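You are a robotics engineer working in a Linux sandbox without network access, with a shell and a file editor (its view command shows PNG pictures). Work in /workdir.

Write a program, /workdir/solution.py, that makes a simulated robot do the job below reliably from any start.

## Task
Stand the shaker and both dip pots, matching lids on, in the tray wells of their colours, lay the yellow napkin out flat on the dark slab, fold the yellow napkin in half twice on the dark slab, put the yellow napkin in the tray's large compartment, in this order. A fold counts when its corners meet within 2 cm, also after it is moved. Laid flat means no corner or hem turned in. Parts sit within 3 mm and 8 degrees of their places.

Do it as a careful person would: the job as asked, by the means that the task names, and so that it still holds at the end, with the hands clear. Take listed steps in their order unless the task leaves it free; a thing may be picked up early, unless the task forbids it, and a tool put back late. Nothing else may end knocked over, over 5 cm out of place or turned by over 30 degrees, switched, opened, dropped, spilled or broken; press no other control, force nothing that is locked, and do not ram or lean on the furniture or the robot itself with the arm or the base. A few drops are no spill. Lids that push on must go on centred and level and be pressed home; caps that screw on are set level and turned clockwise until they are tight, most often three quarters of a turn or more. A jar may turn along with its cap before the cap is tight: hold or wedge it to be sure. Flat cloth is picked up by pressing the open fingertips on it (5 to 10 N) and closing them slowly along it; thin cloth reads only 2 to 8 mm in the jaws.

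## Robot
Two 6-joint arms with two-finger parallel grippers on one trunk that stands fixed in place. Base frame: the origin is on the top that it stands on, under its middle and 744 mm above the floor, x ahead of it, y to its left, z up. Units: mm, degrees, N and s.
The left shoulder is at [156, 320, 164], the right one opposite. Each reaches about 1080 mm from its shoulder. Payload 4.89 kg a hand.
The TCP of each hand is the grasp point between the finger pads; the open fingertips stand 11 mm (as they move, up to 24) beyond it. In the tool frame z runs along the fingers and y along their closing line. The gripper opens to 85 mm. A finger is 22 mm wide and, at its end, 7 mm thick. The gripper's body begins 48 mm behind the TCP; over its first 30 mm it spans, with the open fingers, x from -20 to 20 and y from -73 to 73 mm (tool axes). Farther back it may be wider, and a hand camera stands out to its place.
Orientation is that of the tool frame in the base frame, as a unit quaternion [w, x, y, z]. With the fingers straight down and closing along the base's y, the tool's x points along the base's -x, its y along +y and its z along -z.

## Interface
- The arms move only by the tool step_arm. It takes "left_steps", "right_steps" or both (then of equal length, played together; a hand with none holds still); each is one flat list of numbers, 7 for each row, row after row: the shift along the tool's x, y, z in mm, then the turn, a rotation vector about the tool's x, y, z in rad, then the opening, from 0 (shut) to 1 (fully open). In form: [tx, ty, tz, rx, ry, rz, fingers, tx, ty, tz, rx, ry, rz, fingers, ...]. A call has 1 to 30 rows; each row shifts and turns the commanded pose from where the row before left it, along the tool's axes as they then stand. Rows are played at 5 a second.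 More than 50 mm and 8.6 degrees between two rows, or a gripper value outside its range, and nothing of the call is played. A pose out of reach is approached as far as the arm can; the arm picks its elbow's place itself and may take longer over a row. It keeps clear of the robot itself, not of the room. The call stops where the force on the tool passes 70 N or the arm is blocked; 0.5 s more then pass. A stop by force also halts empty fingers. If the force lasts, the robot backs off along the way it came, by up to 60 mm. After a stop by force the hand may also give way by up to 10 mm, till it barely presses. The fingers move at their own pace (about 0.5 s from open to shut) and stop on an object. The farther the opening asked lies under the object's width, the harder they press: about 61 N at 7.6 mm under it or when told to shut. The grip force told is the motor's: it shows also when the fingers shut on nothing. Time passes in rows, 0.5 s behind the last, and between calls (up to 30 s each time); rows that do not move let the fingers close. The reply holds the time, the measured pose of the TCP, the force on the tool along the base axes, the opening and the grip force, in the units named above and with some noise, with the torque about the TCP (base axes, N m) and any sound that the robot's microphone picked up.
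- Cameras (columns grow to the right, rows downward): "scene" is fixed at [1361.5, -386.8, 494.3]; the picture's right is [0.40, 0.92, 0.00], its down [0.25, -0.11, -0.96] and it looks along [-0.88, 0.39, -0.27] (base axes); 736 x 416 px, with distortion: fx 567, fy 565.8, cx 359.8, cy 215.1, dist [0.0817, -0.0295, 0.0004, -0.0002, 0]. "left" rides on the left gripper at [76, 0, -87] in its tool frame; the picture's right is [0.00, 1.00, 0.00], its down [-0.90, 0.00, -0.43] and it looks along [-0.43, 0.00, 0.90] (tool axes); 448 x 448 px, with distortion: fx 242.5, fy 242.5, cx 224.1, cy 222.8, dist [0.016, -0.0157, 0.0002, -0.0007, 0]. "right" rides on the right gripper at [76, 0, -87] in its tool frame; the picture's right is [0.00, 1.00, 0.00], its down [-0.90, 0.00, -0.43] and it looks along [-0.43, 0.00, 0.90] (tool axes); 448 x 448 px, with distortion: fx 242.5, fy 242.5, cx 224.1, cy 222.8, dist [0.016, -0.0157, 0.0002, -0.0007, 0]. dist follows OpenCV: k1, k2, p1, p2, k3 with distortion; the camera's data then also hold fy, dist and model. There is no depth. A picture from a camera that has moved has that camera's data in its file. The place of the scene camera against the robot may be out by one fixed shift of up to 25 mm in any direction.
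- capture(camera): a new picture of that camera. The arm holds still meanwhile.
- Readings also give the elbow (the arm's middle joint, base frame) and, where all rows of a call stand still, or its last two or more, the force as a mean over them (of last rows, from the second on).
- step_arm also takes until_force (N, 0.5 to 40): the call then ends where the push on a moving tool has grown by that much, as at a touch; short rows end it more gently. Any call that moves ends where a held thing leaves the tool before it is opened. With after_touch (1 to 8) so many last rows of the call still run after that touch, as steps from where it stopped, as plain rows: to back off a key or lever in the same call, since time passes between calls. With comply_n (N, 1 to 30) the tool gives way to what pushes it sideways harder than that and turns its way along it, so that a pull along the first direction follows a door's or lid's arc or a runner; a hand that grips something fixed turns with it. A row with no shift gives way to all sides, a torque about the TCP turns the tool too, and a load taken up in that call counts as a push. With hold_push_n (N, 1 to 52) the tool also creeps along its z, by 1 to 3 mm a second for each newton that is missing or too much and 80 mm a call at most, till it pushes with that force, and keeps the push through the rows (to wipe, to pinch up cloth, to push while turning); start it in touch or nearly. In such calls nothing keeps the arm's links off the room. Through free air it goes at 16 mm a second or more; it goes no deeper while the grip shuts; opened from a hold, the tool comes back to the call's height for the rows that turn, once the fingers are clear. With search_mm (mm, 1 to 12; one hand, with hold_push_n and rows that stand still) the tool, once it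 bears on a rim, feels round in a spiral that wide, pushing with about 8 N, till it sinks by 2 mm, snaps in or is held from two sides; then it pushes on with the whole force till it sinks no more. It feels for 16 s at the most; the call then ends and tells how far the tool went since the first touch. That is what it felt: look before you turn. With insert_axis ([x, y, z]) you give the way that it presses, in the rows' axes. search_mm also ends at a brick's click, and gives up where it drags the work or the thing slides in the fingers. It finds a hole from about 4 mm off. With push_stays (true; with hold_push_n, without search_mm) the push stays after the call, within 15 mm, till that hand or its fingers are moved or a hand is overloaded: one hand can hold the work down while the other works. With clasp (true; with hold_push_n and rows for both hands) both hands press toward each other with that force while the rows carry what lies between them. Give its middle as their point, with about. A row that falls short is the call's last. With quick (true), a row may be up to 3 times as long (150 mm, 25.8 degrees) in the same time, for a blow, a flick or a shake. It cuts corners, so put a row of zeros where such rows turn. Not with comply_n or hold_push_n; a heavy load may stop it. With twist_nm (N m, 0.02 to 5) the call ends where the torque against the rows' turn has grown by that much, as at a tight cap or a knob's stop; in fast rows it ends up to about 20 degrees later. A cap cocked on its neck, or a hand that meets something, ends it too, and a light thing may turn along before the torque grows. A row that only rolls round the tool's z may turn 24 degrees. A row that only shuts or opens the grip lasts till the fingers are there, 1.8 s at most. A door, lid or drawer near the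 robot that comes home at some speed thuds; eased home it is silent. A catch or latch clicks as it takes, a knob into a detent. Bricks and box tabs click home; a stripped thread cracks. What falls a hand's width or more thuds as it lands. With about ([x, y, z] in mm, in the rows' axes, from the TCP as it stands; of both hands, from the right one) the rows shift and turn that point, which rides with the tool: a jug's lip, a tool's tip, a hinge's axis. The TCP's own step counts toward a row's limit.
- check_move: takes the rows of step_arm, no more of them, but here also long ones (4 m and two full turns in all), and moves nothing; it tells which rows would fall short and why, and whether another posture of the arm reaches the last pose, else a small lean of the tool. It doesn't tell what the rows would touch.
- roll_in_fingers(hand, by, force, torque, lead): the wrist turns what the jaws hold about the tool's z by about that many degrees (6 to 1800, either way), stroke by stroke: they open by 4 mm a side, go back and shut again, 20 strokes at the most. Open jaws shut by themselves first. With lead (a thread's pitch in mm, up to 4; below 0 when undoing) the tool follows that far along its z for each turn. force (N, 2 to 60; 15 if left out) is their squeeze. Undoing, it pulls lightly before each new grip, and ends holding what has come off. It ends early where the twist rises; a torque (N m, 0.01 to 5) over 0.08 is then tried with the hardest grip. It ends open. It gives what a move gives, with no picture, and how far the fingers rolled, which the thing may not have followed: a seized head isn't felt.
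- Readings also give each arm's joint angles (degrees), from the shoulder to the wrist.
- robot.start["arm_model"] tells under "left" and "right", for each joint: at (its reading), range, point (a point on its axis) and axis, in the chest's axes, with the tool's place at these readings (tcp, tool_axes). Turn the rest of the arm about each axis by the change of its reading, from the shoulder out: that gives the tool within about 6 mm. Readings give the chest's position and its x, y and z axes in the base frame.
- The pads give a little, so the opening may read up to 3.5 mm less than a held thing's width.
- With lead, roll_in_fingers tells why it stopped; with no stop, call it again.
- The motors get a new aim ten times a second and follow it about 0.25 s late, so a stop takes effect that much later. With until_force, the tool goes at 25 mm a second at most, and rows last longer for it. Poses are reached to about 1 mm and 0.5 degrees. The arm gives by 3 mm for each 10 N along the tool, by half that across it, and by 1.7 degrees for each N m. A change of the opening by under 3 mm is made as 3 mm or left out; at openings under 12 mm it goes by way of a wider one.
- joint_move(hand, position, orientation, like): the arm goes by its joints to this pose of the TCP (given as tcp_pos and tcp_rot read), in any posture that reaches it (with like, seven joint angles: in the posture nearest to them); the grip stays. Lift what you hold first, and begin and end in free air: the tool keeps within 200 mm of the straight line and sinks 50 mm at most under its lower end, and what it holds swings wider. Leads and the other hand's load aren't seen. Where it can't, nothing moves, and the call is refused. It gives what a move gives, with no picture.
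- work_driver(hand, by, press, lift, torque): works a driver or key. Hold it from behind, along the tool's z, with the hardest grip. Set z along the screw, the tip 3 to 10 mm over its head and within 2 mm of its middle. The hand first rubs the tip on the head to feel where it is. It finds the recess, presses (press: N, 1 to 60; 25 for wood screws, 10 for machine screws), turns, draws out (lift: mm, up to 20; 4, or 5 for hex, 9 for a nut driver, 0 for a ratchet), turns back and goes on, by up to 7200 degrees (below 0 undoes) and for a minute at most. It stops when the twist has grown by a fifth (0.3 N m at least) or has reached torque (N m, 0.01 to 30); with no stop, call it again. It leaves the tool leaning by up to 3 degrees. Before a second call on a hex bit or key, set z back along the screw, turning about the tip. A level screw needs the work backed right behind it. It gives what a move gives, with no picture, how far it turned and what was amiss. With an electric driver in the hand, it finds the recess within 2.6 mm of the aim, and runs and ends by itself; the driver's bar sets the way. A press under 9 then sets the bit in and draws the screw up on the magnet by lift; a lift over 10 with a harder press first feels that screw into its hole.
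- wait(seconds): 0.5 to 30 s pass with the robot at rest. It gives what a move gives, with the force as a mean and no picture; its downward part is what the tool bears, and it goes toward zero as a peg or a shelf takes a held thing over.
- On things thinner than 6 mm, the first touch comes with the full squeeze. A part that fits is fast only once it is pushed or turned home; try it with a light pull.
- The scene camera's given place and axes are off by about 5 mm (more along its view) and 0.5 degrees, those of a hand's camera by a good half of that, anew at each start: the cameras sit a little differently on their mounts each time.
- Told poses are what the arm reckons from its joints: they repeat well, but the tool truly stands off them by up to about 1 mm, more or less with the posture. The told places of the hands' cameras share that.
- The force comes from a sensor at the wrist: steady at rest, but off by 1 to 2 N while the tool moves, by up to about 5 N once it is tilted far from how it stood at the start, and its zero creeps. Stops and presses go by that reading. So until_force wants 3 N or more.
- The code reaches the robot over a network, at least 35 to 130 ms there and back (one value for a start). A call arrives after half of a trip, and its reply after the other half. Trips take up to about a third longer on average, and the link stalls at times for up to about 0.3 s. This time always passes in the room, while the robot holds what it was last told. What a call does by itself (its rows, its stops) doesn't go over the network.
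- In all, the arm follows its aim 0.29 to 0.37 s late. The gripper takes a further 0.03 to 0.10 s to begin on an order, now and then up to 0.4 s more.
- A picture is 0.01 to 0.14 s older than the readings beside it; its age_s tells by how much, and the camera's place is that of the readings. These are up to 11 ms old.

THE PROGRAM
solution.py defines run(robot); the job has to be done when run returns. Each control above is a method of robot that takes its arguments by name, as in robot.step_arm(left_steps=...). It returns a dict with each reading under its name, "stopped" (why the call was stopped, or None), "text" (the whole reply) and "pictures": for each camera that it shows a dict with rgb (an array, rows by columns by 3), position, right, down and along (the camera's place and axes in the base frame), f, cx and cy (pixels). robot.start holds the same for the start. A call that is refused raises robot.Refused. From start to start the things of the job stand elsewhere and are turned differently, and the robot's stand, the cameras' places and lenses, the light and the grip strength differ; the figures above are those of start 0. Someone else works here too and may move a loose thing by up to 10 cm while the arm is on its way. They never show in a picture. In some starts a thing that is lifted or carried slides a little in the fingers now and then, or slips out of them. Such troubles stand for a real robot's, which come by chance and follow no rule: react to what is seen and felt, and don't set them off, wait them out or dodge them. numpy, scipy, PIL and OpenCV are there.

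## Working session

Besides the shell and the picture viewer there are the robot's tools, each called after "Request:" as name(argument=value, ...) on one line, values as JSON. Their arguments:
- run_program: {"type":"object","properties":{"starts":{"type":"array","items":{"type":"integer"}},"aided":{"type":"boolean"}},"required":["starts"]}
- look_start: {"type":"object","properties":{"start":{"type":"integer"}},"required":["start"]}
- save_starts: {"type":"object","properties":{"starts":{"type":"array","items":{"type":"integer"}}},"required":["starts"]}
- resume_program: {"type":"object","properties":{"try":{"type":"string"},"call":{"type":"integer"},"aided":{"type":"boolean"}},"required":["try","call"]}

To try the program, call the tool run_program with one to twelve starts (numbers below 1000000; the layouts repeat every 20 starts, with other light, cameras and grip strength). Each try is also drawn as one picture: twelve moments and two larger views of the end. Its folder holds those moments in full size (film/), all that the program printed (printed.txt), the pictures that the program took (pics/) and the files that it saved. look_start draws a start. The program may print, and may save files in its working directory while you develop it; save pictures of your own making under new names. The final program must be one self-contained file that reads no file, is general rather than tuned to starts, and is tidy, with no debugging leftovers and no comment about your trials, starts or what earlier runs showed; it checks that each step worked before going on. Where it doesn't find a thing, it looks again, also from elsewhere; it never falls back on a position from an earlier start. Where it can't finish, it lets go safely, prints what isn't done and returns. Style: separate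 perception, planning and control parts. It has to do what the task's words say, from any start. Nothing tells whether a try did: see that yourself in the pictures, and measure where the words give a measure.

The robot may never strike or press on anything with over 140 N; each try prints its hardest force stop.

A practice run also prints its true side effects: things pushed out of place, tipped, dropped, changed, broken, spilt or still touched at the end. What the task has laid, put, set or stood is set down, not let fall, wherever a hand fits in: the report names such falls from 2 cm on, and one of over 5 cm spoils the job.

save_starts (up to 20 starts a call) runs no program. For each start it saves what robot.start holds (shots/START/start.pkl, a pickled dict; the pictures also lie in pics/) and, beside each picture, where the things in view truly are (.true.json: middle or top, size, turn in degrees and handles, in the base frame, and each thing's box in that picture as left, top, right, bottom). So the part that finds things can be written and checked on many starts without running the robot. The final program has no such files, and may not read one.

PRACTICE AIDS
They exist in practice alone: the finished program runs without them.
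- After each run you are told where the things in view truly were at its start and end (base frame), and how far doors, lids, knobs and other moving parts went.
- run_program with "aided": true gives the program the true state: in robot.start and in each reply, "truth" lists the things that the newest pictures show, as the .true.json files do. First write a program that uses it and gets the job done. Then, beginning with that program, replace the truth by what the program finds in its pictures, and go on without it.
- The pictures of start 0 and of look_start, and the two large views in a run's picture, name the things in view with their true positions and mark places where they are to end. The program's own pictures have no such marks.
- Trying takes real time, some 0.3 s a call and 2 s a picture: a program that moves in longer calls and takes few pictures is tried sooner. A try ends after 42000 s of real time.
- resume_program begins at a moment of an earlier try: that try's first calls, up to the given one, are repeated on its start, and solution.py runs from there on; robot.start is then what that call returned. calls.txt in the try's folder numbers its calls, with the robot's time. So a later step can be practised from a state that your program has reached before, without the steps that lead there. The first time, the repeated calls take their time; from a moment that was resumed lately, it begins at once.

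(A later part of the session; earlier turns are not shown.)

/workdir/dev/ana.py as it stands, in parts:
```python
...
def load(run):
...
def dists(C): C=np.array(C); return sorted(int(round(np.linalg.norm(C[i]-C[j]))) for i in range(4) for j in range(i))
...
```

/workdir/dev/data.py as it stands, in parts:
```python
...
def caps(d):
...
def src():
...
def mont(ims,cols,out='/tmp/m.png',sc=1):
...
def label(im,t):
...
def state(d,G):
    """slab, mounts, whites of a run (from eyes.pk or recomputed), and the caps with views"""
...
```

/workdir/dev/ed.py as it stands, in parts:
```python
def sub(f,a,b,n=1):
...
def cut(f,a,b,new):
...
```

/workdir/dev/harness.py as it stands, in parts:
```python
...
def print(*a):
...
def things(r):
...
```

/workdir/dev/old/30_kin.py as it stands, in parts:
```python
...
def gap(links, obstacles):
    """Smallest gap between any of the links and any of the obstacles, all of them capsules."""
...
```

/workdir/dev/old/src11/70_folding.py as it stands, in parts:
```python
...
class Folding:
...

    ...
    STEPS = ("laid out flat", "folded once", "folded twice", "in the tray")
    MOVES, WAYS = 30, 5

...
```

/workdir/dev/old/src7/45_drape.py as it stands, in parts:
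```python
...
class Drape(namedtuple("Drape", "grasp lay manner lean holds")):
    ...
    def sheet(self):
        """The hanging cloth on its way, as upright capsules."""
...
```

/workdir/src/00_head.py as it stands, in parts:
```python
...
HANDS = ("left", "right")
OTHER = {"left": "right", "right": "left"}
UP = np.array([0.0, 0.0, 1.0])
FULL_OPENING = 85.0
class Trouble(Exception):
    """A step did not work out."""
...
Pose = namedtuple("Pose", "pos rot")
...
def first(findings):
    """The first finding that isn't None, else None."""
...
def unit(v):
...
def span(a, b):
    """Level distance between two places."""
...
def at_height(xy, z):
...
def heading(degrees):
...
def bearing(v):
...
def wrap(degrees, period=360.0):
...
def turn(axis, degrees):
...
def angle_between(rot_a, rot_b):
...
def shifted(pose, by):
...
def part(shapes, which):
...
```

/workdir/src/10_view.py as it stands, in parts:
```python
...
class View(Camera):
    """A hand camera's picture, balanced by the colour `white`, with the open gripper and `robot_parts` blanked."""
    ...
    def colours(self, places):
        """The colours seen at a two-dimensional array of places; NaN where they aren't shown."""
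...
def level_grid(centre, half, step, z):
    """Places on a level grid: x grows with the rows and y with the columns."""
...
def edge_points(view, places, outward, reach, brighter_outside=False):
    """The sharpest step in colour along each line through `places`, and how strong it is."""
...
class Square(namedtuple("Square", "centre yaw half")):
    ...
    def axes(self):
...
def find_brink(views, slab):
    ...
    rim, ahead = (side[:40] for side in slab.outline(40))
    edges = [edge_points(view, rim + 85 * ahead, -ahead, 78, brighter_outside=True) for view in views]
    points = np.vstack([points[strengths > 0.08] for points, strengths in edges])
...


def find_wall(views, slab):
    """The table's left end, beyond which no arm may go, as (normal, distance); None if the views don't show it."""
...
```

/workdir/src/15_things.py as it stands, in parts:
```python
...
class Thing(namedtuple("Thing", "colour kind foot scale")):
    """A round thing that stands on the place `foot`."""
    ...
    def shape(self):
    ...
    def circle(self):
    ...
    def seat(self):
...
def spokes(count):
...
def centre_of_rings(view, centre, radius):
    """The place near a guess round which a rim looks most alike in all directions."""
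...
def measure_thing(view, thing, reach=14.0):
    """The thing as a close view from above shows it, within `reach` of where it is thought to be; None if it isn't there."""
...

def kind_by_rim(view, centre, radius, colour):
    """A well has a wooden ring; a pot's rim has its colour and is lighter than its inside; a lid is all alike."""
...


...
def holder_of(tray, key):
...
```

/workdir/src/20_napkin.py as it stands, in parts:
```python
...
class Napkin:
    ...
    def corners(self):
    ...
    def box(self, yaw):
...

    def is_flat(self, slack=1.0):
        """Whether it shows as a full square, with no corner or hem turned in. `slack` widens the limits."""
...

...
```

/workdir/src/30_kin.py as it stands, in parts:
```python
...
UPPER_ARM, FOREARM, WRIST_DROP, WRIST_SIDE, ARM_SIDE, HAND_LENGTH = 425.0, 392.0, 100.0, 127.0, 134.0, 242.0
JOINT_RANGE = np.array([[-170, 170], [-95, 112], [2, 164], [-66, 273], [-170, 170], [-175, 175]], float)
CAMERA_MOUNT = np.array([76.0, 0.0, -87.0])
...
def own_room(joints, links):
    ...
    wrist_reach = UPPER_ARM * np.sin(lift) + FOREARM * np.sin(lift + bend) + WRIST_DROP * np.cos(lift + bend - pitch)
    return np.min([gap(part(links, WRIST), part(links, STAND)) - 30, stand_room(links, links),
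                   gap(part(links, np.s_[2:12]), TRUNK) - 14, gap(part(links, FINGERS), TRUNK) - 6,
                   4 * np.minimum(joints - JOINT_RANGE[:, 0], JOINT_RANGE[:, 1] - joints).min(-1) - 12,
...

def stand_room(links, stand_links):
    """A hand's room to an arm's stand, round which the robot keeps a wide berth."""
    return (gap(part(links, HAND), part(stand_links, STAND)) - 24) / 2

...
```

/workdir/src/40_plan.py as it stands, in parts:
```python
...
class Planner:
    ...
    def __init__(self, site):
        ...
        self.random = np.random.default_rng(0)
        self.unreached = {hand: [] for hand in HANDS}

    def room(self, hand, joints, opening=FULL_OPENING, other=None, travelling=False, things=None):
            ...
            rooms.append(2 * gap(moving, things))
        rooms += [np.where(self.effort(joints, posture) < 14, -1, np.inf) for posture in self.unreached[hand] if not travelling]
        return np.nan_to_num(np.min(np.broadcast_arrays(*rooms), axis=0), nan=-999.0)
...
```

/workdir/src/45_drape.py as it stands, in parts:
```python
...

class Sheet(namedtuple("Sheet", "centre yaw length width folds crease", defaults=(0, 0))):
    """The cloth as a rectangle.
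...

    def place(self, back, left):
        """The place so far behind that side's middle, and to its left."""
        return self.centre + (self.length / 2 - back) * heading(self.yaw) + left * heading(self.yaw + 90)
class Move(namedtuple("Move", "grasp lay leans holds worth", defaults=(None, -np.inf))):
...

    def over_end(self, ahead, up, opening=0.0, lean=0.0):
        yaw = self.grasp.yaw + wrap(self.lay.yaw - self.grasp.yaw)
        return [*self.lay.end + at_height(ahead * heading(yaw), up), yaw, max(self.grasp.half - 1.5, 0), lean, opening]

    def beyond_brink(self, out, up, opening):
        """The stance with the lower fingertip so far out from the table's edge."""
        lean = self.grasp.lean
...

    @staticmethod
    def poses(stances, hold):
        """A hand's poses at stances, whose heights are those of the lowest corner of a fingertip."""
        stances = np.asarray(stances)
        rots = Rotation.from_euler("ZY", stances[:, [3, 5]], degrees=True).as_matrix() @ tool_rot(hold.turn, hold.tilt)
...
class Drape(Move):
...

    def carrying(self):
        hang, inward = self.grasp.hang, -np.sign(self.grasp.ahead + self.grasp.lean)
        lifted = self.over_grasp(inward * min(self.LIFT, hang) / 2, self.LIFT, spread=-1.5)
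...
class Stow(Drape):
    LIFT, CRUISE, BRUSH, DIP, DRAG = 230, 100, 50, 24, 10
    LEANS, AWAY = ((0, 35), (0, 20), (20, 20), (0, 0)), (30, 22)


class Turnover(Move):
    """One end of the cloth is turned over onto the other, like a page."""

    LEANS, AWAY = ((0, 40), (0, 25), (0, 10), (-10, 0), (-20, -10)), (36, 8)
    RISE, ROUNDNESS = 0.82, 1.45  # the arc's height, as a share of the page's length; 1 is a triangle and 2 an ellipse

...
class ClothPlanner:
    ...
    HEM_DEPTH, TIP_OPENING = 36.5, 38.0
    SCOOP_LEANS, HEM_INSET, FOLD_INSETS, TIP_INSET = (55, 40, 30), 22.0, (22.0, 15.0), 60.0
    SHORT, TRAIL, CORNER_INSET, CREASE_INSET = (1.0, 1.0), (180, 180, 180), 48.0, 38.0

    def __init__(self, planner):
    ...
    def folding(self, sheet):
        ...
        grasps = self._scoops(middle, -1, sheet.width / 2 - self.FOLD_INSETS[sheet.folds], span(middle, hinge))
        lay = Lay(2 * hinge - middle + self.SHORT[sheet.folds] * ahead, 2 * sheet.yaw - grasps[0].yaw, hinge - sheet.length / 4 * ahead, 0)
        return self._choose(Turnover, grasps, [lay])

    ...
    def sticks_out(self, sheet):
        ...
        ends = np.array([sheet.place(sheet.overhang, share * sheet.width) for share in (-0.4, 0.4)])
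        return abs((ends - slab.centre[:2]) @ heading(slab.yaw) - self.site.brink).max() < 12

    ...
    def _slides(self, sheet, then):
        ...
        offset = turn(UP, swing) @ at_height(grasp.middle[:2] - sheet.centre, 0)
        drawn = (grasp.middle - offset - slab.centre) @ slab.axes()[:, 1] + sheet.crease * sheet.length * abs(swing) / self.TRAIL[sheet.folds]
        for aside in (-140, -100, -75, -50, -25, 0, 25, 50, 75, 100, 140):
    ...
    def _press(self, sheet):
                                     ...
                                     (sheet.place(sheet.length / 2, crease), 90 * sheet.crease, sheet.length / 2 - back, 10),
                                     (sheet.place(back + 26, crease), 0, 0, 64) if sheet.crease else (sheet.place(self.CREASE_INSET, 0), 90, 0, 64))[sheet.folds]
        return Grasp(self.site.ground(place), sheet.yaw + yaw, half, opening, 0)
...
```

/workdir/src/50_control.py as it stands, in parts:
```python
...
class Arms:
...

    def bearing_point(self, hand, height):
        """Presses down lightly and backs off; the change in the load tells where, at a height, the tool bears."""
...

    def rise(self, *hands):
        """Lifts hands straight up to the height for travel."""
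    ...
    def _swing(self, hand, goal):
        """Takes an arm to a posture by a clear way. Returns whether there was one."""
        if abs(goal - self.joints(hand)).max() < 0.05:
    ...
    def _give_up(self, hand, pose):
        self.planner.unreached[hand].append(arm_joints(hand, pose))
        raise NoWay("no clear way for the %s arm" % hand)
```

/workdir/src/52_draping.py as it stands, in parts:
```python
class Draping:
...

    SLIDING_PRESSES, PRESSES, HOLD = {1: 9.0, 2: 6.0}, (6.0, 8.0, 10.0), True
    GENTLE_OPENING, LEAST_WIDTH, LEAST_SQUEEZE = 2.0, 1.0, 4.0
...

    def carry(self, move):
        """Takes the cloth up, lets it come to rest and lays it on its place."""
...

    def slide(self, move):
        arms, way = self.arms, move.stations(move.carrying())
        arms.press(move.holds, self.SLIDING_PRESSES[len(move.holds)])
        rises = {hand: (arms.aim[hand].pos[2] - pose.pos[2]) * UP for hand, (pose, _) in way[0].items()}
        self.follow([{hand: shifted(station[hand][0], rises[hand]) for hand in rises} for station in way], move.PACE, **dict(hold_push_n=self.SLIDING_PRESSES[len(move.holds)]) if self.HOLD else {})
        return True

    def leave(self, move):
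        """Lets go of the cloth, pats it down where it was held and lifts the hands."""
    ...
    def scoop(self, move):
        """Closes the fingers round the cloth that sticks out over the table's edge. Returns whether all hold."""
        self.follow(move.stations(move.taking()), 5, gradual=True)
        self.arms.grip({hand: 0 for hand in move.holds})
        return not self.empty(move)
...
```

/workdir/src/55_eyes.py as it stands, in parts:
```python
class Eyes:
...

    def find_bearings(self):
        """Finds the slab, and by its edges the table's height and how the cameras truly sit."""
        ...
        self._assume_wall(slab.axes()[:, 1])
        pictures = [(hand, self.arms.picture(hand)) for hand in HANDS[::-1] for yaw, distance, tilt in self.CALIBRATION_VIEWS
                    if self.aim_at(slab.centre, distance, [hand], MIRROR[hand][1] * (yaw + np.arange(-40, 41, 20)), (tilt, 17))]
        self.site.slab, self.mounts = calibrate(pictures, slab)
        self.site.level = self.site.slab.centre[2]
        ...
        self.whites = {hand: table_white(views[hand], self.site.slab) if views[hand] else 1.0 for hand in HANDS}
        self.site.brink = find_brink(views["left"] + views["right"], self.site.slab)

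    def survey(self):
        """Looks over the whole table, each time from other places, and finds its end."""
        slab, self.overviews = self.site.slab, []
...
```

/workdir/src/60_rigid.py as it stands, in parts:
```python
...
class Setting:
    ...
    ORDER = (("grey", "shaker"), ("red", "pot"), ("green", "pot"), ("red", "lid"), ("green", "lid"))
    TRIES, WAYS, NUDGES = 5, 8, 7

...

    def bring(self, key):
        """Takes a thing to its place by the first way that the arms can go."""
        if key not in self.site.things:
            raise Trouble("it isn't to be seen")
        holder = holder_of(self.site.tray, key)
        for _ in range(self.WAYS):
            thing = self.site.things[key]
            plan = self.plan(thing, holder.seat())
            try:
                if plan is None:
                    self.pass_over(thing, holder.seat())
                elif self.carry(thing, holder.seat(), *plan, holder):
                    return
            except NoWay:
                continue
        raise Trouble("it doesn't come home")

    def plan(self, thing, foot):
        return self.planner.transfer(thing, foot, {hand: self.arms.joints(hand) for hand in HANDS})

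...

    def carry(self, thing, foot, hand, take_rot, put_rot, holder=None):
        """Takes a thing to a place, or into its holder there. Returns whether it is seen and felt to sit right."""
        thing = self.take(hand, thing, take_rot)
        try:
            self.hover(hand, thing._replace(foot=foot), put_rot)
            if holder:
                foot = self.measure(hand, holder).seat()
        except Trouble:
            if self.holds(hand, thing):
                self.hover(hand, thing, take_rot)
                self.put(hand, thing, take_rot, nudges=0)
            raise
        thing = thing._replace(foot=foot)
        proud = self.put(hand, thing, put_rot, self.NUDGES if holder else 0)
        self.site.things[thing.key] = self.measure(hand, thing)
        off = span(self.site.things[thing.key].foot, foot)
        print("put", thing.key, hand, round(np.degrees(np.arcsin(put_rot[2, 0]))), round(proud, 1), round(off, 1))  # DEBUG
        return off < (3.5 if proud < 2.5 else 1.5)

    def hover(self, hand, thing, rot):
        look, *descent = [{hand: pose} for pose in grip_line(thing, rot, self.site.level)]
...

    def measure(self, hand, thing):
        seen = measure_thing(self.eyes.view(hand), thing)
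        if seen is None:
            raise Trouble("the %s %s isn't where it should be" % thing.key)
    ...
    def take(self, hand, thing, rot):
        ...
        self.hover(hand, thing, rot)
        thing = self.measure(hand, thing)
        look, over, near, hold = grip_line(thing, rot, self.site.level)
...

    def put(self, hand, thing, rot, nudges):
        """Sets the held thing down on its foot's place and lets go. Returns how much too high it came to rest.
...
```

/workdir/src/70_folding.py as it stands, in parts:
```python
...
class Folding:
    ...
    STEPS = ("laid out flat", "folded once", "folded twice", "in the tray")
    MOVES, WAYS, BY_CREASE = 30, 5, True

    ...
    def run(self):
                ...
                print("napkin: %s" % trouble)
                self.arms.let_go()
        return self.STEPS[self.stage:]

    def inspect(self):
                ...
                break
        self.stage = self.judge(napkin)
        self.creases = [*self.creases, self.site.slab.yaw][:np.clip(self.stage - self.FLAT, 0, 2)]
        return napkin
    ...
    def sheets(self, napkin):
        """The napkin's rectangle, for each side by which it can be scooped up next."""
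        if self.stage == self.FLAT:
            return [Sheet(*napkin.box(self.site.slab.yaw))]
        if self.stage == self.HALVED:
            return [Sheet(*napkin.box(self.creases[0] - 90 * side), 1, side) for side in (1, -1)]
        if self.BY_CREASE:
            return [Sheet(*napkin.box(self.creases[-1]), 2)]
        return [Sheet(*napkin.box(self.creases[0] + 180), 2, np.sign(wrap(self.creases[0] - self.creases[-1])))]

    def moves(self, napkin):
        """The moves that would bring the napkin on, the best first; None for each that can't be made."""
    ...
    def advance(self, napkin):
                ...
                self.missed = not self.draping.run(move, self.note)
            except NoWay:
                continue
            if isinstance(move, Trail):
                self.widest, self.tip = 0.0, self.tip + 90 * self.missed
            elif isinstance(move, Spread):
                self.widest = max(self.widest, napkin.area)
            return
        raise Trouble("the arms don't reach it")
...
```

```bash
cd /workdir && python3 - <<'E'
import sys; sys.path.insert(0,'dev')
from data import *
ims=[]
for d,ns in (('1748',(33,34,35,36)),('1794',(34,35,37,38))):
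    C=caps('runs/035_start'+d)
    for n in ns:
        c=C[n-1]; ims.append(label(c['pic']['rgb'][110:400,90:360],'%s %d'%(d,n)))
        print(d,n,{k:(v['centre'],v['tilt'],v['foot_top_z']) for k,v in c['truth'].items() if k.startswith('salsa')}, c['read'].get(c['cam']+'_tcp_pos'))
mont(ims,4,sc=1.2)
E
```

```text
1748 33 {'salsa pot': ([186.0, 417.0, 23.0], 0, [2.0, 44.0]), 'salsa pot lid': ([449.0, -137.0, 9.0], 0, [-4.0, 23.0])} [606.4, -192.9, 156.6]
1748 34 {'salsa pot': ([186.0, 417.0, 23.0], 0, [2.0, 44.0]), 'salsa pot lid': ([310.0, 375.0, 129.0], 0, [115.0, 142.0])} [320.2, 371.7, 157.3]
1748 35 {'salsa pot': ([189.0, 417.0, 23.0], 0, [2.0, 44.0]), 'salsa pot lid': ([186.0, 418.0, 55.0], 30, [26.0, 85.0])} [319.4, 368.3, 156.4]
1748 36 {'salsa pot': ([189.0, 417.0, 23.0], 0, [2.0, 44.0]), 'salsa pot lid': ([186.0, 417.0, 55.0], 28, [27.0, 84.0])} [306.5, 373.3, 156.3]
1794 34 {'salsa pot': ([344.0, 594.0, 25.0], 0, [5.0, 44.0]), 'salsa pot lid': ([419.0, 531.0, 154.0], 0, [142.0, 167.0])} [426.2, 525.4, 183.7]
1794 35 {'salsa pot': ([344.0, 595.0, 25.0], 0, [5.0, 44.0]), 'salsa pot lid': ([344.0, 596.0, 50.0], 0, [38.0, 63.0])} [424.4, 527.0, 184.4]
1794 37 {'salsa pot': ([344.0, 595.0, 25.0], 0, [5.0, 44.0]), 'salsa pot lid': ([415.0, 534.0, 153.0], 0, [140.0, 166.0])} [425.7, 525.4, 183.5]
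1794 38 {'salsa pot': ([345.0, 595.0, 25.0], 0, [5.0, 44.0]), 'salsa pot lid': ([343.0, 597.0, 54.0], 13, [33.0, 74.0])} [424.1, 527.7, 183.2]
```

View /tmp/m.png

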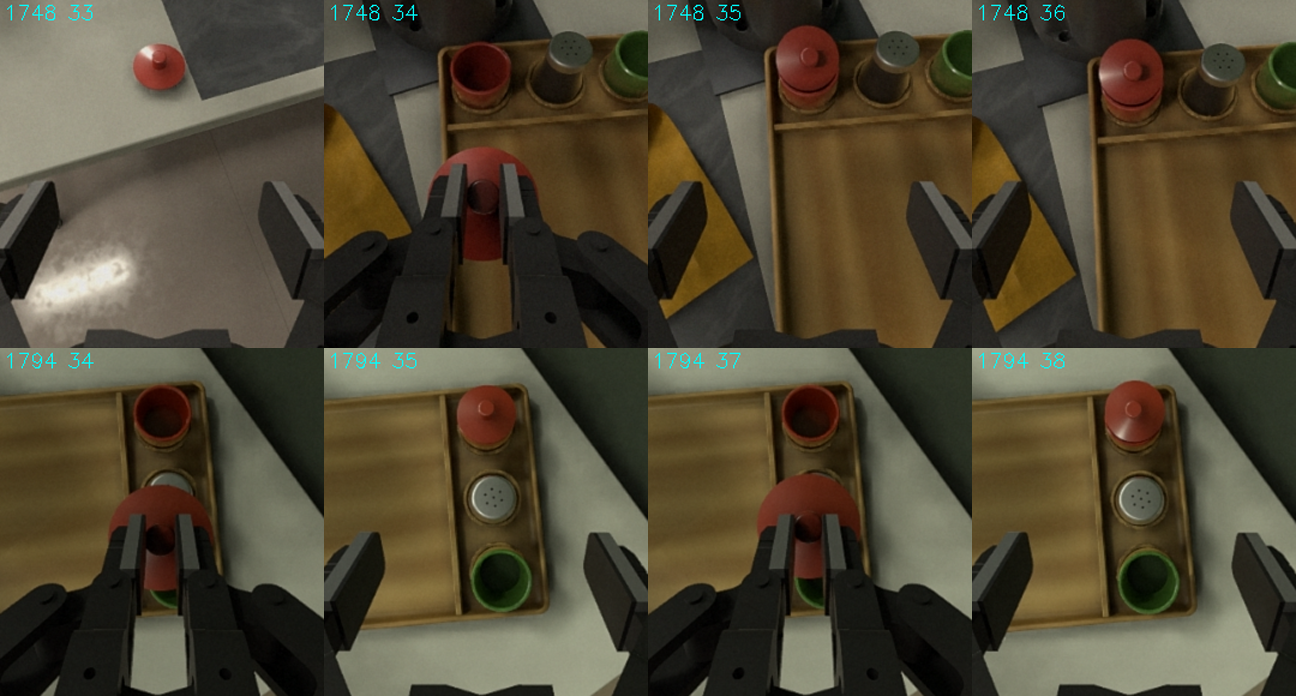

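```bash
cd /workdir && grep -h "^RIGID" runs/0[23]*/log.txt | wc -l; grep "^RIGID" runs/0[23]*/log.txt | awk '{bad=0; for(i=2;i<=NF;i++){split($i,a,"/"); if(a[1]>2.95||a[3]!="t0")bad=1}; if(bad)print}'; cat > dev/t_knob.py <<'E'
import sys; sys.path.insert(0,'dev')
from data import *
G=src(); out=[]
for d in sorted(glob.glob('runs/0[23]*')):
    if not os.path.exists(d+'/eyes.pk') or 'RIGID' not in open(d+'/log.txt').read(): continue
    s,C,view=state(d,G); n=0; sc=[c['truth']['bamboo tasting tray']['size'][1]/322 for c in C if 'bamboo tasting tray' in c['truth']][0]
    for c in C[9:]:
        for name,col in(('salsa pot lid','red'),('guacamole pot lid','green')):
            t=c['truth'].get(name)
            if not t or c['read'][c['cam']+'_width']<80: continue
            v=np.array(c['pic']['position'])-t['centre']; ob=np.degrees(np.arctan2(np.hypot(*v[:2]),v[2]))
            if np.linalg.norm(v)<330 and ob<36:
                V=view(c)
                if np.isfinite(V.colours(G['level_grid'](t['centre'],30,5,t['centre'][2]))).all():
                    V.rgb=V.rgb.astype(np.float16); out.append(dict(d=d[5:],n=c['n'],V=V.__dict__,t=t,col=col,ob=ob,sc=sc,level=s.centre[2],true_level=C[0]['truth'].get('dark slab',{'top':s.centre})['top'][2]))
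print(len(out),[(o['d'],o['n'],o['t']['tilt'],int(o['ob'])) for o in out if o['t']['tilt']>2]); pickle.dump(out,open('/tmp/lids.pk','wb'))
E
timeout 570 python3 dev/t_knob.py
```

```text
76
runs/021_start302/log.txt:RIGID 3.0/z6/t0 1.2/z6/t0 0.3/z6/t0 1.0/z39/t0 1.4/z39/t0
runs/021_start314/log.txt:RIGID 1.4/z6/t0 0.9/z6/t0 1.1/z6/t0 1.0/z39/t0 843.2/z0/t0
runs/021_start318/log.txt:RIGID 0.6/z6/t0 1.7/z6/t0 1.4/z6/t0 1.0/z40/t0 698.0/z0/t0
runs/022_start331/log.txt:RIGID 1.1/z6/t0 1.7/z6/t0 710.7/z-8/t79 2.2/z40/t0 81.6/z0/t0
runs/022_start331/log.txt:RIGID 1.1/z6/t0 1.7/z6/t0 710.7/z-8/t79 2.2/z40/t0 81.6/z0/t0
runs/032_start1075/log.txt:RIGID 1.9/z6/t0 3.0/z6/t0 1.0/z6/t0 1.4/z42/t0 1.4/z42/t0
runs/032_start1089/log.txt:RIGID 1.5/z7/t0 1.3/z6/t0 1.2/z6/t0 0.0/z43/t0 1.4/z40/t10
runs/032_start1112/log.txt:RIGID 771.7/z-14/t98 1.0/z6/t0 0.5/z6/t0 1.0/z41/t0 1.0/z41/t0
runs/032_start960/log.txt:RIGID 679.7/z0/t0 1.3/z5/t0 2.2/z5/t0 0.0/z39/t0 1.0/z39/t0
runs/033_start1200/log.txt:RIGID 737.5/z0/t0 1.3/z5/t0 1.2/z5/t0 1.4/z39/t0 1.0/z39/t0
runs/034_start1441/log.txt:RIGID 438.9/z-15/t98 1.6/z6/t0 0.9/z6/t0 1.0/z40/t0 0.0/z40/t0
runs/034_start1488/log.txt:RIGID 1.7/z6/t0 604.7/z0/t0 1.4/z6/t0 112.3/z0/t0 1.0/z41/t0
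runs/035_start1680/log.txt:RIGID 742.3/z0/t0 1.3/z5/t0 2.2/z5/t0 1.4/z39/t0 1.4/z39/t0
runs/035_start1748/log.txt:RIGID 1.5/z6/t0 2.0/z6/t0 2.3/z6/t0 63.6/z2/t19 2.2/z41/t0
runs/035_start1794/log.txt:RIGID 1.7/z6/t0 0.6/z6/t0 1.2/z6/t0 2.8/z34/t13 1.4/z39/t0
919 [('022_start329', 35, 13, 34), ('022_start329', 36, 13, 0), ('032_start1089', 35, 15, 35), ('032_start1089', 36, 15, 0), ('032_start1089', 38, 10, 0), ('034_start1629', 35, 10, 34), ('034_start1629', 36, 10, 0), ('035_start1748', 35, 30, 34), ('035_start1748', 36, 28, 32), ('035_start1748', 38, 25, 20), ('035_start1748', 45, 25, 1), ('035_start1748', 47, 25, 34), ('035_start1748', 54, 25, 1), ('035_start1748', 56, 25, 34), ('035_start1748', 63, 22, 1), ('035_start1748', 65, 22, 34), ('035_start1748', 72, 22, 1), ('035_start1748', 74, 22, 34), ('035_start1748', 81, 19, 0), ('035_start1794', 38, 13, 19), ('035_start1846', 47, 11, 19), ('035_start1846', 48, 11, 18)]
```

```bash
cd /workdir && cp /tmp/lids.pk dev/lids.pk && cat > dev/t_knob2.py <<'E'
import sys; sys.path.insert(0,'dev')
from data import *
globals().update({k:v for k,v in src().items() if k[0]!='_'})
O=pickle.load(open('dev/lids.pk','rb'))
def V(o):
    v=View.__new__(View); v.__dict__=dict(o['V']); v.rgb=v.rgb.astype(np.float32); return v
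def guess(o):
    t=o['t']; on=t['centre'][2]-o['level']>35
    return Thing(o['col'],'lid',at_height(t['centre'],o['level']+on*41.5*o['sc']),o['sc'])
if __name__=='__main__':
    T=[o for o in O if o['t']['tilt']>2 and o['t']['centre'][2]>35]; Gd=[o for o in O if o['t']['tilt']<2 and o['t']['centre'][2]>35]; print(len(Gd),sum(o['ob']<8 for o in Gd))
    sel=T+[o for o in Gd if o['ob']<8][::5][:16]+[o for o in Gd if o['ob']>15][::9][:8]
    mont([label(np.uint8(np.clip(np.nan_to_num(V(o).colours(level_grid(o['t']['centre'],38,.55,guess(o).circle()[2])))*1.4,0,255)),'t%d o%d'%(o['t']['tilt'],o['ob'])) for o in sel],9)
E
python3 dev/t_knob2.py
```

```text
208 89
```

View /tmp/m.png

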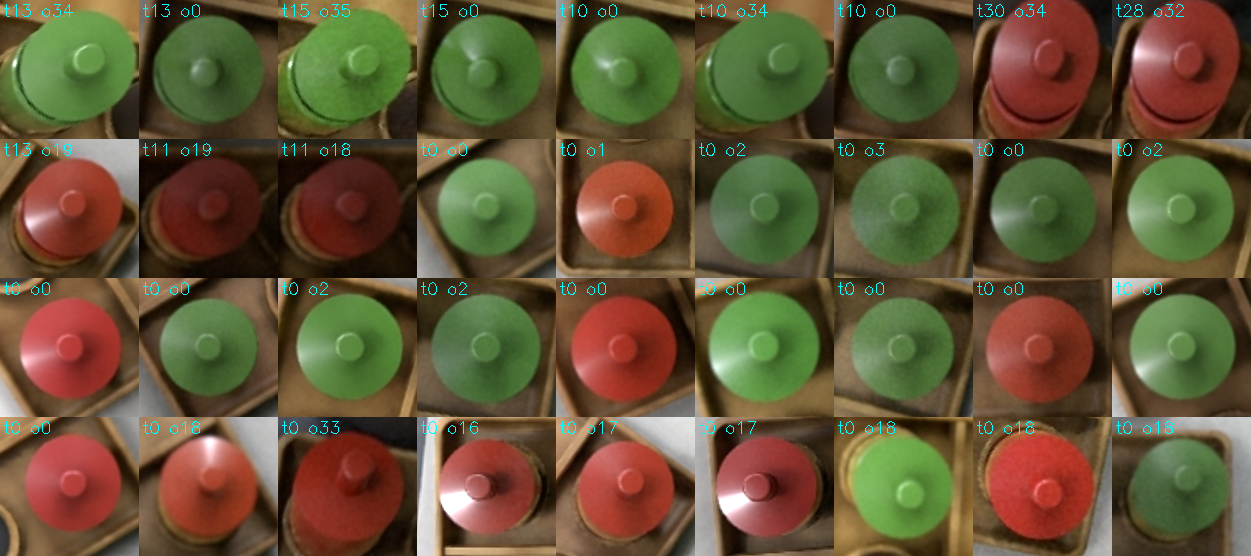

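```bash
cd /workdir && cat > dev/t_knob3.py <<'E'
from t_knob2 import *
R=[]
for o in O:
    if o['t']['centre'][2]<35: continue
    v=V(o); th=measure_thing(v,guess(o))
    if th is None: print('none',o['d'],o['n'],o['t']['tilt'],int(o['ob'])); continue
    r=[span(centre_of_rings(v,th.foot+(th.shape.height-1)*UP,k*o['sc']),th.foot) for k in (6.5,7.5,8.3)]
    R.append([o['t']['tilt'],o['ob'],span(th.foot,o['t']['centre']),*r])
R=np.array(R); np.set_printoptions(precision=1,suppress=True)
print(R[R[:,0]>2])
for a,b in((0,8),(8,25),(25,40)):
    S=R[(R[:,0]<2)&(R[:,1]>=a)&(R[:,1]<b)]; print(a,b,len(S)); print(np.percentile(S[:,2:],[50,90,97,100],axis=0).T)
E
python3 dev/t_knob3.py
```

```text
[[13.  34.8  0.8  3.6  1.8  1.6]
 [13.   0.3  0.6  2.1  2.2  2.3]
 [15.  35.3  0.7  4.1  2.4  2.4]
 [15.   0.3  0.4  2.7  3.   3.3]
 [10.   0.4  0.3  2.2  2.3  2.8]
 [10.  34.9  1.8  4.2  3.1  2.8]
 [10.   0.2  0.2  2.   1.7  1.7]
 [30.  34.7  3.2  5.   5.6  5.6]
 [28.  32.1 10.2  4.4  5.7  5.2]
 [13.  19.5  0.6  3.1  2.9  2.8]
 [11.  19.2  2.4  7.1  6.6  4.8]
 [11.  18.   2.6  5.5  5.7  5.2]]
0 8 89
[[0.8 1.4 2.2 2.8]
 [0.6 0.9 1.  1.6]
 [0.4 0.6 0.7 0.9]
 [0.4 0.7 0.8 2.9]]
8 25 59
[[2.4 4.5 6.9 8.1]
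 [1.4 4.4 6.1 6.7]
 [1.4 3.3 6.2 6.8]
 [1.5 3.9 6.2 6.8]]
25 40 60
[[1.3 3.2 3.7 4.6]
 [3.3 4.7 5.  5.7]
 [2.6 3.8 4.1 4.6]
 [2.4 3.8 4.3 4.8]]
```

```bash
cd /workdir/dev && python3 an14.py 034 035 | grep -A5 -E "^f|rad 12" | grep -vE "^--" | cut -c1-150 | awk 'NR==1||/^f/||f>0{print} /rad 12/{print;f=5} {f--}'; python3 - <<'E'
from an4 import *
o=[]
for run in ('034','035'):
    for r in load(run):
        if r['tag']=='sh' and r['judged']==1: o.append((r['s']%20,round(np.mean(dists(r['C1'])[:4])),round(r['area']**.5),round(np.mean(r['box'][2:])),round(r['comp'][2]),round(r['slab'][2])))
print(sorted(o))
E
```

```text
f1 17 side 316.98594221575496 2.0506892572844
 rad 12 bias [ 1.8 -0.4  3.2  0.2 -1.4 -0.  -0.9 -0.9] sd [2.  1.4 3.2 2.9 2.2 1.8 1.7 3.8]
   along [1.01, -0.07, -0.92] sd 5.3 -> 4.4
   along2 [0.38, 0.86, -0.08, 1.45] sd 5.3 -> 3.7
   across [1.4, -0.11] sd 4.2 -> 2.8
   twist [-0.72, -0.1, 3.21] sd 5.1 -> 4.7
f2 14 side 317.17413454369597 2.0776778633647903
 rad 12 bias [0.7 0.6 0.7 0.6 0.8 0.7 0.8 0.7] sd [3.6 2.5 3.6 2.5 1.4 1.8 1.4 1.8]
   along [0.85, -0.18, 3.75] sd 7.1 -> 2.6
   along2 [0.75, 0.22, -0.18, 4.09] sd 7.1 -> 2.6
   across [1.2, -1.54] sd 4.4 -> 2.8
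 rad 25 bias [0.2 0.9 0.2 0.9 1.4 1.  1.4 1. ] sd [3.2 2.5 3.2 2.5 1.4 1.8 1.4 1.8]Traceback (most recent call last):
  File "<stdin>", line 5, in <module>
TypeError: not all arguments converted during string formatting
```

```bash
cd /workdir/dev && python3 - <<'E'
from an4 import *
o=[]
for run in ('034','035'):
    for r in load(run):
        if r['tag']=='sh' and r['judged']==1: o.append((int(r['s'])%20,round(np.mean(dists(r['C1'])[:4])),round(r['area']**.5),round(np.mean(r['box'][2:])),round(r['comp'][2]),round(r['slab'][2])))
print(sorted(o))
E
```

```text
[(0, 313, 311, 323, 109, 210), (0, 318, 314, 323, 109, 210), (1, 318, 317, 324, 112, 210), (2, 320, 317, 327, 107, 210), (3, 321, 319, 328, 121, 209), (4, 322, 318, 326, 118, 210), (5, 322, 319, 327, 118, 210), (6, 320, 316, 325, 106, 210), (7, 313, 316, 327, 111, 210), (7, 324, 320, 328, 111, 209), (8, 320, 317, 327, 114, 210), (8, 321, 315, 321, 114, 210), (9, 322, 318, 328, 118, 210), (10, 318, 314, 321, 107, 209), (12, 320, 319, 327, 110, 209), (13, 323, 320, 328, 113, 210), (16, 317, 314, 322, 119, 209), (16, 324, 318, 328, 118, 209), (17, 319, 314, 321, 121, 209), (19, 322, 319, 327, 109, 210), (19, 324, 321, 329, 108, 209)]
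```

```bash
cd /workdir && cat dev/ed.py && cat > /tmp/e1.py <<'E'
import sys; sys.path.insert(0,'/workdir/dev')
from ed import *
D='src/45_drape.py'
cut(D,'class Sheet(','    def place(self, back','''class Sheet(namedtuple("Sheet", "centre yaw length width folds crease skew", defaults=(0, 0, 0))):
    """The cloth as a rectangle.

    `yaw` points to the side that is to be scooped up next. The last crease lies on that side's left (1) or right (-1).
    The loose corners of the far side lie by `skew` farther to the left.
    """

    @classmethod
    def of(cls, napkin, yaw, side, folds=0, crease=0):
        """The sheet between a napkin's tips. The near side may droop, so the cloth's known `side` has a say."""
        yaw, (far, near) = napkin.ends(yaw)
        length = (side / max(folds, 1) + (near - far)[:, 0].mean()) / 2
        centre = (far[:, 0].mean() + length / 2) * heading(yaw) + near[:, 1].mean() * heading(yaw + 90)
        return cls(centre, yaw, length, np.ptp(near[:, 1]), folds, crease, (far - near)[:, 1] @ (1 + crease, 1 - crease) / 2)

    @property
    def overhang(self):
        """How far the near side is to stick out over the table's edge; the fewer its layers, the sooner it droops."""
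        return (24.0, 27.0, 28.0)[self.folds]

''')
sub(D,'''"""The place so far behind that side's middle''','''"""The place so far behind the near side's middle''')
sub(D,'''    LEANS, AWAY = ((0, 35), (0, 20), (20, 20), (0, 0)), (30, 22)
''','''    LEANS, AWAY = ((0, 35), (0, 20), (20, 20), (0, 0)), (30, 22)
    PEEL = 0.85

    def carrying(self):
        """It is peeled off the table, so that the raised part stands upright and can't sag to either side of the hand."""
        inward = -np.sign(self.grasp.lean) * self.PEEL
        return [*(self.over_grasp(inward * up, up) for up in (25, self.grasp.hang) if self.PEEL), *super().carrying()]
''')
sub(D,'''    def carrying(self):
        angles =''','''    def over_end(self, ahead, up, opening=0.0, lean=0.0):
        """The flatter the hands end, the farther on the hem comes to lie."""
        return super().over_end(ahead + 0.13 * (self.leans[1] - 21), up, opening, lean)

    def carrying(self):
        angles =''')
sub(D,'''(55, 40, 30), 22.0, (22.0, 15.0), 60.0
    SHORT, TRAIL, CORNER_INSET, CREASE_INSET = (1.0, 1.0), (180, 180, 180), 48.0, 38.0
''','''(55, 40, 30), 22.0, (20.0, 14.0), 60.0
    CORNER_INSET = 54.0
''')
sub(D,'''        lay = Lay(2 * hinge - middle + self.SHORT[sheet.folds] * ahead, 2 * sheet.yaw - grasps[0].yaw, hinge - sheet.length / 4 * ahead, 0)
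        return self._choose(Turnover, grasps, [lay])''','''        end = 2 * hinge - middle + sheet.skew * np.cross(UP, ahead)
        return self._choose(Turnover, grasps, [Lay(end, 2 * sheet.yaw - grasps[0].yaw, hinge - sheet.length / 4 * ahead, 0)])''')
sub(D,'self.site.brink).max() < 12','self.site.brink).max() < 13')
sub(D,'self.TRAIL[sheet.folds]','180')
sub(D,' if sheet.crease else (sheet.place(self.CREASE_INSET, 0), 90, 0, 64))[',')[')
N='src/20_napkin.py'
sub(N,'''    def is_flat(''','''    def ends(self, yaw):
        """The box's axis nearest to a heading, and the tips in that axis's frame: those behind and ahead, right and left."""
        axis, tips = self.box(yaw)[1], []
        for signs in itertools.product((-1, 1), repeat=2):
            points = self.outline @ turn(UP, axis)[:2, :2] * signs
            near = np.linalg.norm(points - points[points.sum(1).argmax()], axis=1) < 12
            tips.append(signs * points[near].max(0))
        return axis, np.reshape(tips, (2, 2, 2))

    def is_flat(''')
F='src/70_folding.py'
sub(F,'MOVES, WAYS, BY_CREASE = 30, 5, True','MOVES, WAYS = 30, 5')
cut(F,'''        if self.stage == self.FLAT:
            return [Sheet''','''    def moves(''','''        if self.stage == self.FLAT:
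            return [Sheet.of(napkin, self.site.slab.yaw, self.side)]
        if self.stage == self.HALVED:
            return [Sheet.of(napkin, self.creases[0] - 90 * crease, self.side, 1, crease) for crease in (1, -1)]
        return [Sheet.of(napkin, self.creases[0] + 180, self.side, 2, np.sign(wrap(self.creases[0] - self.creases[1])))]

''')
sub(F,'''        self.stage = self.judge(napkin)
''','''        if self.judge(napkin) > self.stage == self.CRUMPLED:
            self.side = 1.016 * np.sqrt(napkin.area)
        self.stage = self.judge(napkin)
''')
K='src/30_kin.py'
sub(K,'[2, 164]','[2, 161.5]')
sub(K,'gap(part(links, WRIST), part(links, STAND)) - 30, stand_room(links, links),\n                   ','stand_room(links, links), ')
sub(K,'''    """A hand's room to an arm's stand, round which the robot keeps a wide berth."""
    return (gap(part(links, HAND), part(stand_links, STAND)) - 24) / 2''','''    """The room of a wrist and hand to an arm's stand, round which the robot keeps a wide berth."""
    wrist, hand = (gap(part(links, which), part(stand_links, STAND)) for which in (WRIST, HAND))
    return np.minimum(wrist - 30, (hand - 24) / 2)''')
P='src/40_plan.py'
sub(P,' for posture in self.unreached[hand] if not travelling]',' for side, posture in self.unreached if side == hand]')
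sub(P,'self.unreached = {hand: [] for hand in HANDS}','self.unreached = []')
C='src/50_control.py'
sub(C,'self.planner.unreached[hand].append(arm_joints(hand, pose))','self.planner.unreached.append((hand, arm_joints(hand, pose)))')
sub(C,'''        except NoWay:
            return False
        return True
''','''        except NoWay:
            self.planner.unreached.append((hand, self.joints(hand)))
            passed = np.argmin([np.linalg.norm(pose.pos - self.aim[hand].pos) + angle_between(pose.rot, self.aim[hand].rot) for pose in path])
            self.glide(*[{hand: pose} for pose in path[:max(passed, 1)][::-1]])
            return False
        return True
''')
sub(C,'''"""Takes an arm to a posture by a clear way. Returns whether there was one."""''','''"""Takes an arm to a posture by a clear way, and back if it falls short. Returns whether it got there."""''')
cut(C,'    def bearing_point(','    def rise(','')
G='src/52_draping.py'
sub(G,'SLIDING_PRESSES, PRESSES, HOLD = {1: 9.0, 2: 6.0}, (6.0, 8.0, 10.0), True','SLIDING_PRESSES, PRESSES = {1: 9.0, 2: 6.0}, (6.0, 8.0, 10.0)')
cut(G,'    def slide(','    def leave(','''    def slide(self, move):
        arms, way, press = self.arms, move.stations(move.carrying()), self.SLIDING_PRESSES[len(move.holds)]
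        arms.press(move.holds, press)
        rises = {hand: (arms.aim[hand].pos[2] - pose.pos[2]) * UP for hand, (pose, _) in way[0].items()}
        self.follow([{hand: shifted(station[hand][0], rises[hand]) for hand in rises} for station in way], move.PACE, hold_push_n=press)
        return True

''')
cut(G,'''        self.follow(move.stations(move.taking()), 5, gradual=True)''','''        self.arms.grip({hand: 0 for hand in move.holds})''','''        risen, closing = move.stations(move.taking())
        try:
            self.follow([risen], 5, until_force=10)
        except Trouble:
            self.arms.planner.site.brink += 3  # a finger has met the table from below
            return False
        self.follow([closing], 5, gradual=True)
''')
V='src/10_view.py'
cut(V,'''    edges = [edge_points(view, rim + 85''','''def find_wall''','''    for reach in (20, 45, 80):
        edges = [edge_points(view, rim + (7 + reach) * ahead, -ahead, reach, brighter_outside=True) for view in views]
        found = np.concatenate([(points[strengths > 0.08] - slab.centre) @ ahead[0] for points, strengths in edges])
        if len(found) > 30 and np.median(abs(found - np.median(found))) < 3:
            return float(np.median(found))
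    return None


''')
Y='src/55_eyes.py'
cut(Y,'''        pictures = [(hand, self.arms.picture(hand)) for hand in HANDS[::-1]''','''        self.site.slab, self.mounts''','''        pictures = [(hand, picture) for hand in HANDS[::-1] for picture in self._slab_pictures(hand, slab)]
''')
sub(Y,'''    def find_bearings(self):''','''    def _slab_pictures(self, hand, slab):
        """Pictures of the whole slab from all sides, and close ones of its front corners."""
        for yaw, distance, tilt in self.CALIBRATION_VIEWS:
            if self.aim_at(slab.centre, distance, [hand], MIRROR[hand][1] * (yaw + np.arange(-40, 41, 20)), (tilt, 17)):
                yield self.arms.picture(hand)
        for left in (0.65, -0.65):
            if self.aim_at(slab.centre + slab.half * slab.axes() @ [0.8, left, 0], 280, [hand], slab.yaw + np.arange(-40, 41, 20)):
                yield self.arms.picture(hand)

    def find_bearings(self):''')
sub(Y,'''views["right"], self.site.slab)
''','''views["right"], self.site.slab)
        if self.site.brink is None:
            raise Trouble("the table's front edge isn't to be seen")
''')
T='src/15_things.py'
sub(T,'''def kind_by_rim(''','''def sits_level(view, lid):
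    """Whether a lid's knob stands over its middle; the more slanted the view, the less it can tell."""
    top, sight = lid.foot + (lid.shape.height - 1) * UP, unit(view.origin - lid.foot)
    return span(centre_of_rings(view, top, lid.shape.width / 2), top) < max(1.3, 14 * span(sight, UP))


def kind_by_rim(''')
R='src/60_rigid.py'
sub(R,'TRIES, WAYS, NUDGES = 5, 8, 7','TRIES, WAYS = 5, 9')
sub(R,'''                    self.arms.let_go()
''','''                    self.arms.let_go()
                    self.planner.unreached.clear()
''')
cut(R,'    def bring(','    def plan(','''    def bring(self, key):
        """Takes a thing to its place by the first way that the arms can go. One that sits askew is gripped anew."""
        if key not in self.site.things:
            raise Trouble("it isn't to be seen")
        holder, askew = holder_of(self.site.tray, key), False
        for _ in range(self.WAYS):
            thing = self.site.things[key]
            plan = None if askew else self.plan(thing, holder.seat())
            try:
                if plan is None:
                    self.pass_over(thing, holder.seat())
                elif self.carry(thing, holder.seat(), *plan, holder):
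                    return
            except NoWay:
                continue
            askew = plan is not None
        raise Trouble("it doesn't come home")

''')
cut(R,'    def carry(','    def hover(','''    def carry(self, thing, foot, hand, take_rot, put_rot, holder=None):
        """Takes a thing to a place, or into its holder there. Returns whether it is seen and felt to sit right."""
        thing = self.take(hand, thing, take_rot)
        try:
            self.hover(hand, thing._replace(foot=foot), put_rot)
            if holder:
                foot = self.measure([self.eyes.view(hand)], holder).seat()
            proud = self.put(hand, thing._replace(foot=foot), put_rot, holder)
        except Trouble:
            if self.holds(hand, thing):
                self.hover(hand, thing, take_rot)
                self.put(hand, thing, take_rot)
            raise
        thing = self.site.things[thing.key] = thing._replace(foot=foot)
        views = self.eyes.look(thing.circle(), 250, hands=(hand, OTHER[hand]))
        thing = self.site.things[thing.key] = self.measure(views, thing)
        print("put", thing.key, hand, round(np.degrees(np.arcsin(put_rot[2, 0]))), round(proud, 1), round(span(thing.foot, foot), 1), thing.kind == "lid" and sits_level(*views, thing))  # DEBUG
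        return span(thing.foot, foot) < (6.5 if proud < 2 else 4) and (thing.kind != "lid" or sits_level(*views, thing))

''')
cut(R,'    def measure(','        if seen is None','''    @staticmethod
    def measure(views, thing):
        seen = first(measure_thing(view, thing) for view in views)
''')
sub(R,'thing = self.measure(hand, thing)','thing = self.measure([self.eyes.view(hand)], thing)')
s=open(R).read(); s=s[:s.index('    def put(')]+'''    def put(self, hand, thing, rot, holder=None):
        """Sets the held thing down on its foot's place and lets go. Returns how much too high it came to rest."""
        arms = self.arms
        look, over, near, hold = grip_line(thing, rot, self.site.level)
        if not self.holds(hand, thing):
            raise Trouble("it slipped out of the fingers")
        arms.move({hand: over}, {hand: near}, step=30)
        proud = self.lower(hand, hold)
        if holder and proud > 0.4 * thing.shape.height:
            raise Trouble("it has shifted in the fingers")
        if holder and proud > 2:
            proud = self.feel_in(hand, hold, proud)
        arms.grip({hand: thing.shape.width + 16})
        arms.move({hand: shifted(arms.aim[hand], 26 * UP)}, {hand: over}, *[{hand: (look, FULL_OPENING)}] * 3, step=30)
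        return proud

    def feel_in(self, hand, hold, proud):
        """Tries the places round a pose for one where the thing sinks in. With none, it has only slid in the fingers."""
        for aside in (*2.4 * spokes(6)[[0, 3, 1, 4, 2, 5]] @ turn(UP, bearing(hold.rot[:, 1]) + 90).T, 0):
            now = self.lower(hand, shifted(hold, aside))
            print("nudge", round(proud, 1), round(now, 1))  # DEBUG
            if now < proud - 2:
                break
        return now

    def lower(self, hand, hold):
        """Brings a hand over a pose, and down till it bears on something. Returns how far above the pose that is."""
        arms, raised = self.arms, shifted(self.arms.aim[hand], 2 * UP)
        arms.glide({hand: raised}, {hand: Pose(at_height(hold.pos, raised.pos[2]), hold.rot)})
        arms.touch(hand, raised.pos[2] - hold.pos[2] + 5, step=1.5)
        return arms.pose(hand).pos[2] - hold.pos[2]
'''
open(R,'w').write(s)
E
python3 /tmp/e1.py && grep -n "unreached\|BY_CREASE\|SHORT\b" -r src dev/w.py dev/t_drape.py dev/mock.py; cat dev/t_drape.py
```

```text
def sub(f,a,b,n=1):
    f='/workdir/'+f; s=open(f).read(); assert a in s,(f,a); open(f,'w').write(s.replace(a,b,n))
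def cut(f,a,b,new):
    f='/workdir/'+f; s=open(f).read(); i=s.index(a); j=s.index(b,i) if b else len(s); open(f,'w').write(s[:i]+new+s[j:])
src/40_plan.py:33:        self.unreached = []
src/40_plan.py:50:        rooms += [np.where(self.effort(joints, posture) < 14, -1, np.inf) for side, posture in self.unreached if side == hand]
src/60_rigid.py:32:                    self.planner.unreached.clear()
src/50_control.py:15:    FELL_SHORT = "fell short"
src/50_control.py:76:                stopped = self.FELL_SHORT if any(map(self._astray, parts)) else None
src/50_control.py:105:            raise (NoWay if stopped == self.FELL_SHORT else Trouble)("a move " + stopped)
src/50_control.py:162:            self.planner.unreached.append((hand, self.joints(hand)))
src/50_control.py:191:        self.planner.unreached.append((hand, arm_joints(hand, pose)))
src/52_draping.py:118:            if not (stopped == Arms.FELL_SHORT and tries_left or self.check(stopped)):
from t_plan import *
def fin(site):
    site.brink=233.
    for k in N.values(): site.things[k]=in_place(site.tray,k)
def f(d,site):
    if not d: return '-'
    return '%d%s%s'%(round(wrap(d.lay.yaw-site.slab.yaw)),{30:'~~',40:'~'}.get(abs(d.grasp.lean),''),''.join('' if not h.tilt and len(d.holds)>1 else k[0]+str(abs(h.tilt)//15) for k,h in d.holds.items()))+('' if d.leans==d.LEANS[0] else '^%d'%d.LEANS.index(d.leans))
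H=lambda y:at_height(heading(y),0)
def rect(c,yaw,d,w):
    C=[c[:2]+turn(UP,yaw)[:2,:2]@[a*d/2,b*w/2] for a,b in((1,-1),(1,1),(-1,1),(-1,-1),(1,-1))]
    return Napkin(np.vstack([np.linspace(p,q,int(span(p,q)),endpoint=False) for p,q in zip(C,C[1:])]))
class E: pass
def kite(T):
    import json
    r=json.loads(open('/workdir/runs/033_start1200/rec.jsonl').readline()); O=np.array(r['outline']); O=np.stack([O,(O+np.roll(O,-1,0))/2],1).reshape(-1,2); A=np.array(r['C1'])[:,:2]; B=np.array(T['yellow napkin']['own_corners'])[:,:2]
    return Napkin((O-A[1])@turn(UP,bearing(B[3]-B[1])-bearing(A[3]-A[1]))[:2,:2].T+B[1])
if __name__=='__main__':
  for s in eval(sys.argv[1]):
    site,st,T=true_site(s); fin(site); e=E(); e.arms=None; e.site=site; e.planner=Planner(site); F=Folding(e); sl=site.slab; t0=time.time(); o=[]
    nap=kite(T)
    for i in range(11):
        t1=time.time(); m=first(F.moves(nap)); o+=[type(m).__name__[:2]+(f(m,site).replace('-180','180') if not isinstance(m,Slide) else '')+('' if not m or isinstance(m,(Stow,Turnover)) else '@%d'%round((m.lay.centre-sl.centre)@sl.axes()[:,1]))+('(%ds)'%(time.time()-t1) if time.time()-t1>8 else '')]
        if not m or isinstance(m,Stow): break
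        F.note(m); F.stage+=type(m) not in(Slide,Spread)
        if isinstance(m,Slide) and not F.stage and not m.grasp.half: nap=Napkin(nap.outline+m.lay.centre[:2]-nap.centre); continue
        nap=rect(m.lay.centre,sl.yaw+90*(F.stage==2 and isinstance(m,Turnover)),(320,320,320,165)[F.stage],(320,320,165,165)[F.stage])
    print(s,*o,'%.0fs'%(time.time()-t0),flush=True)
```

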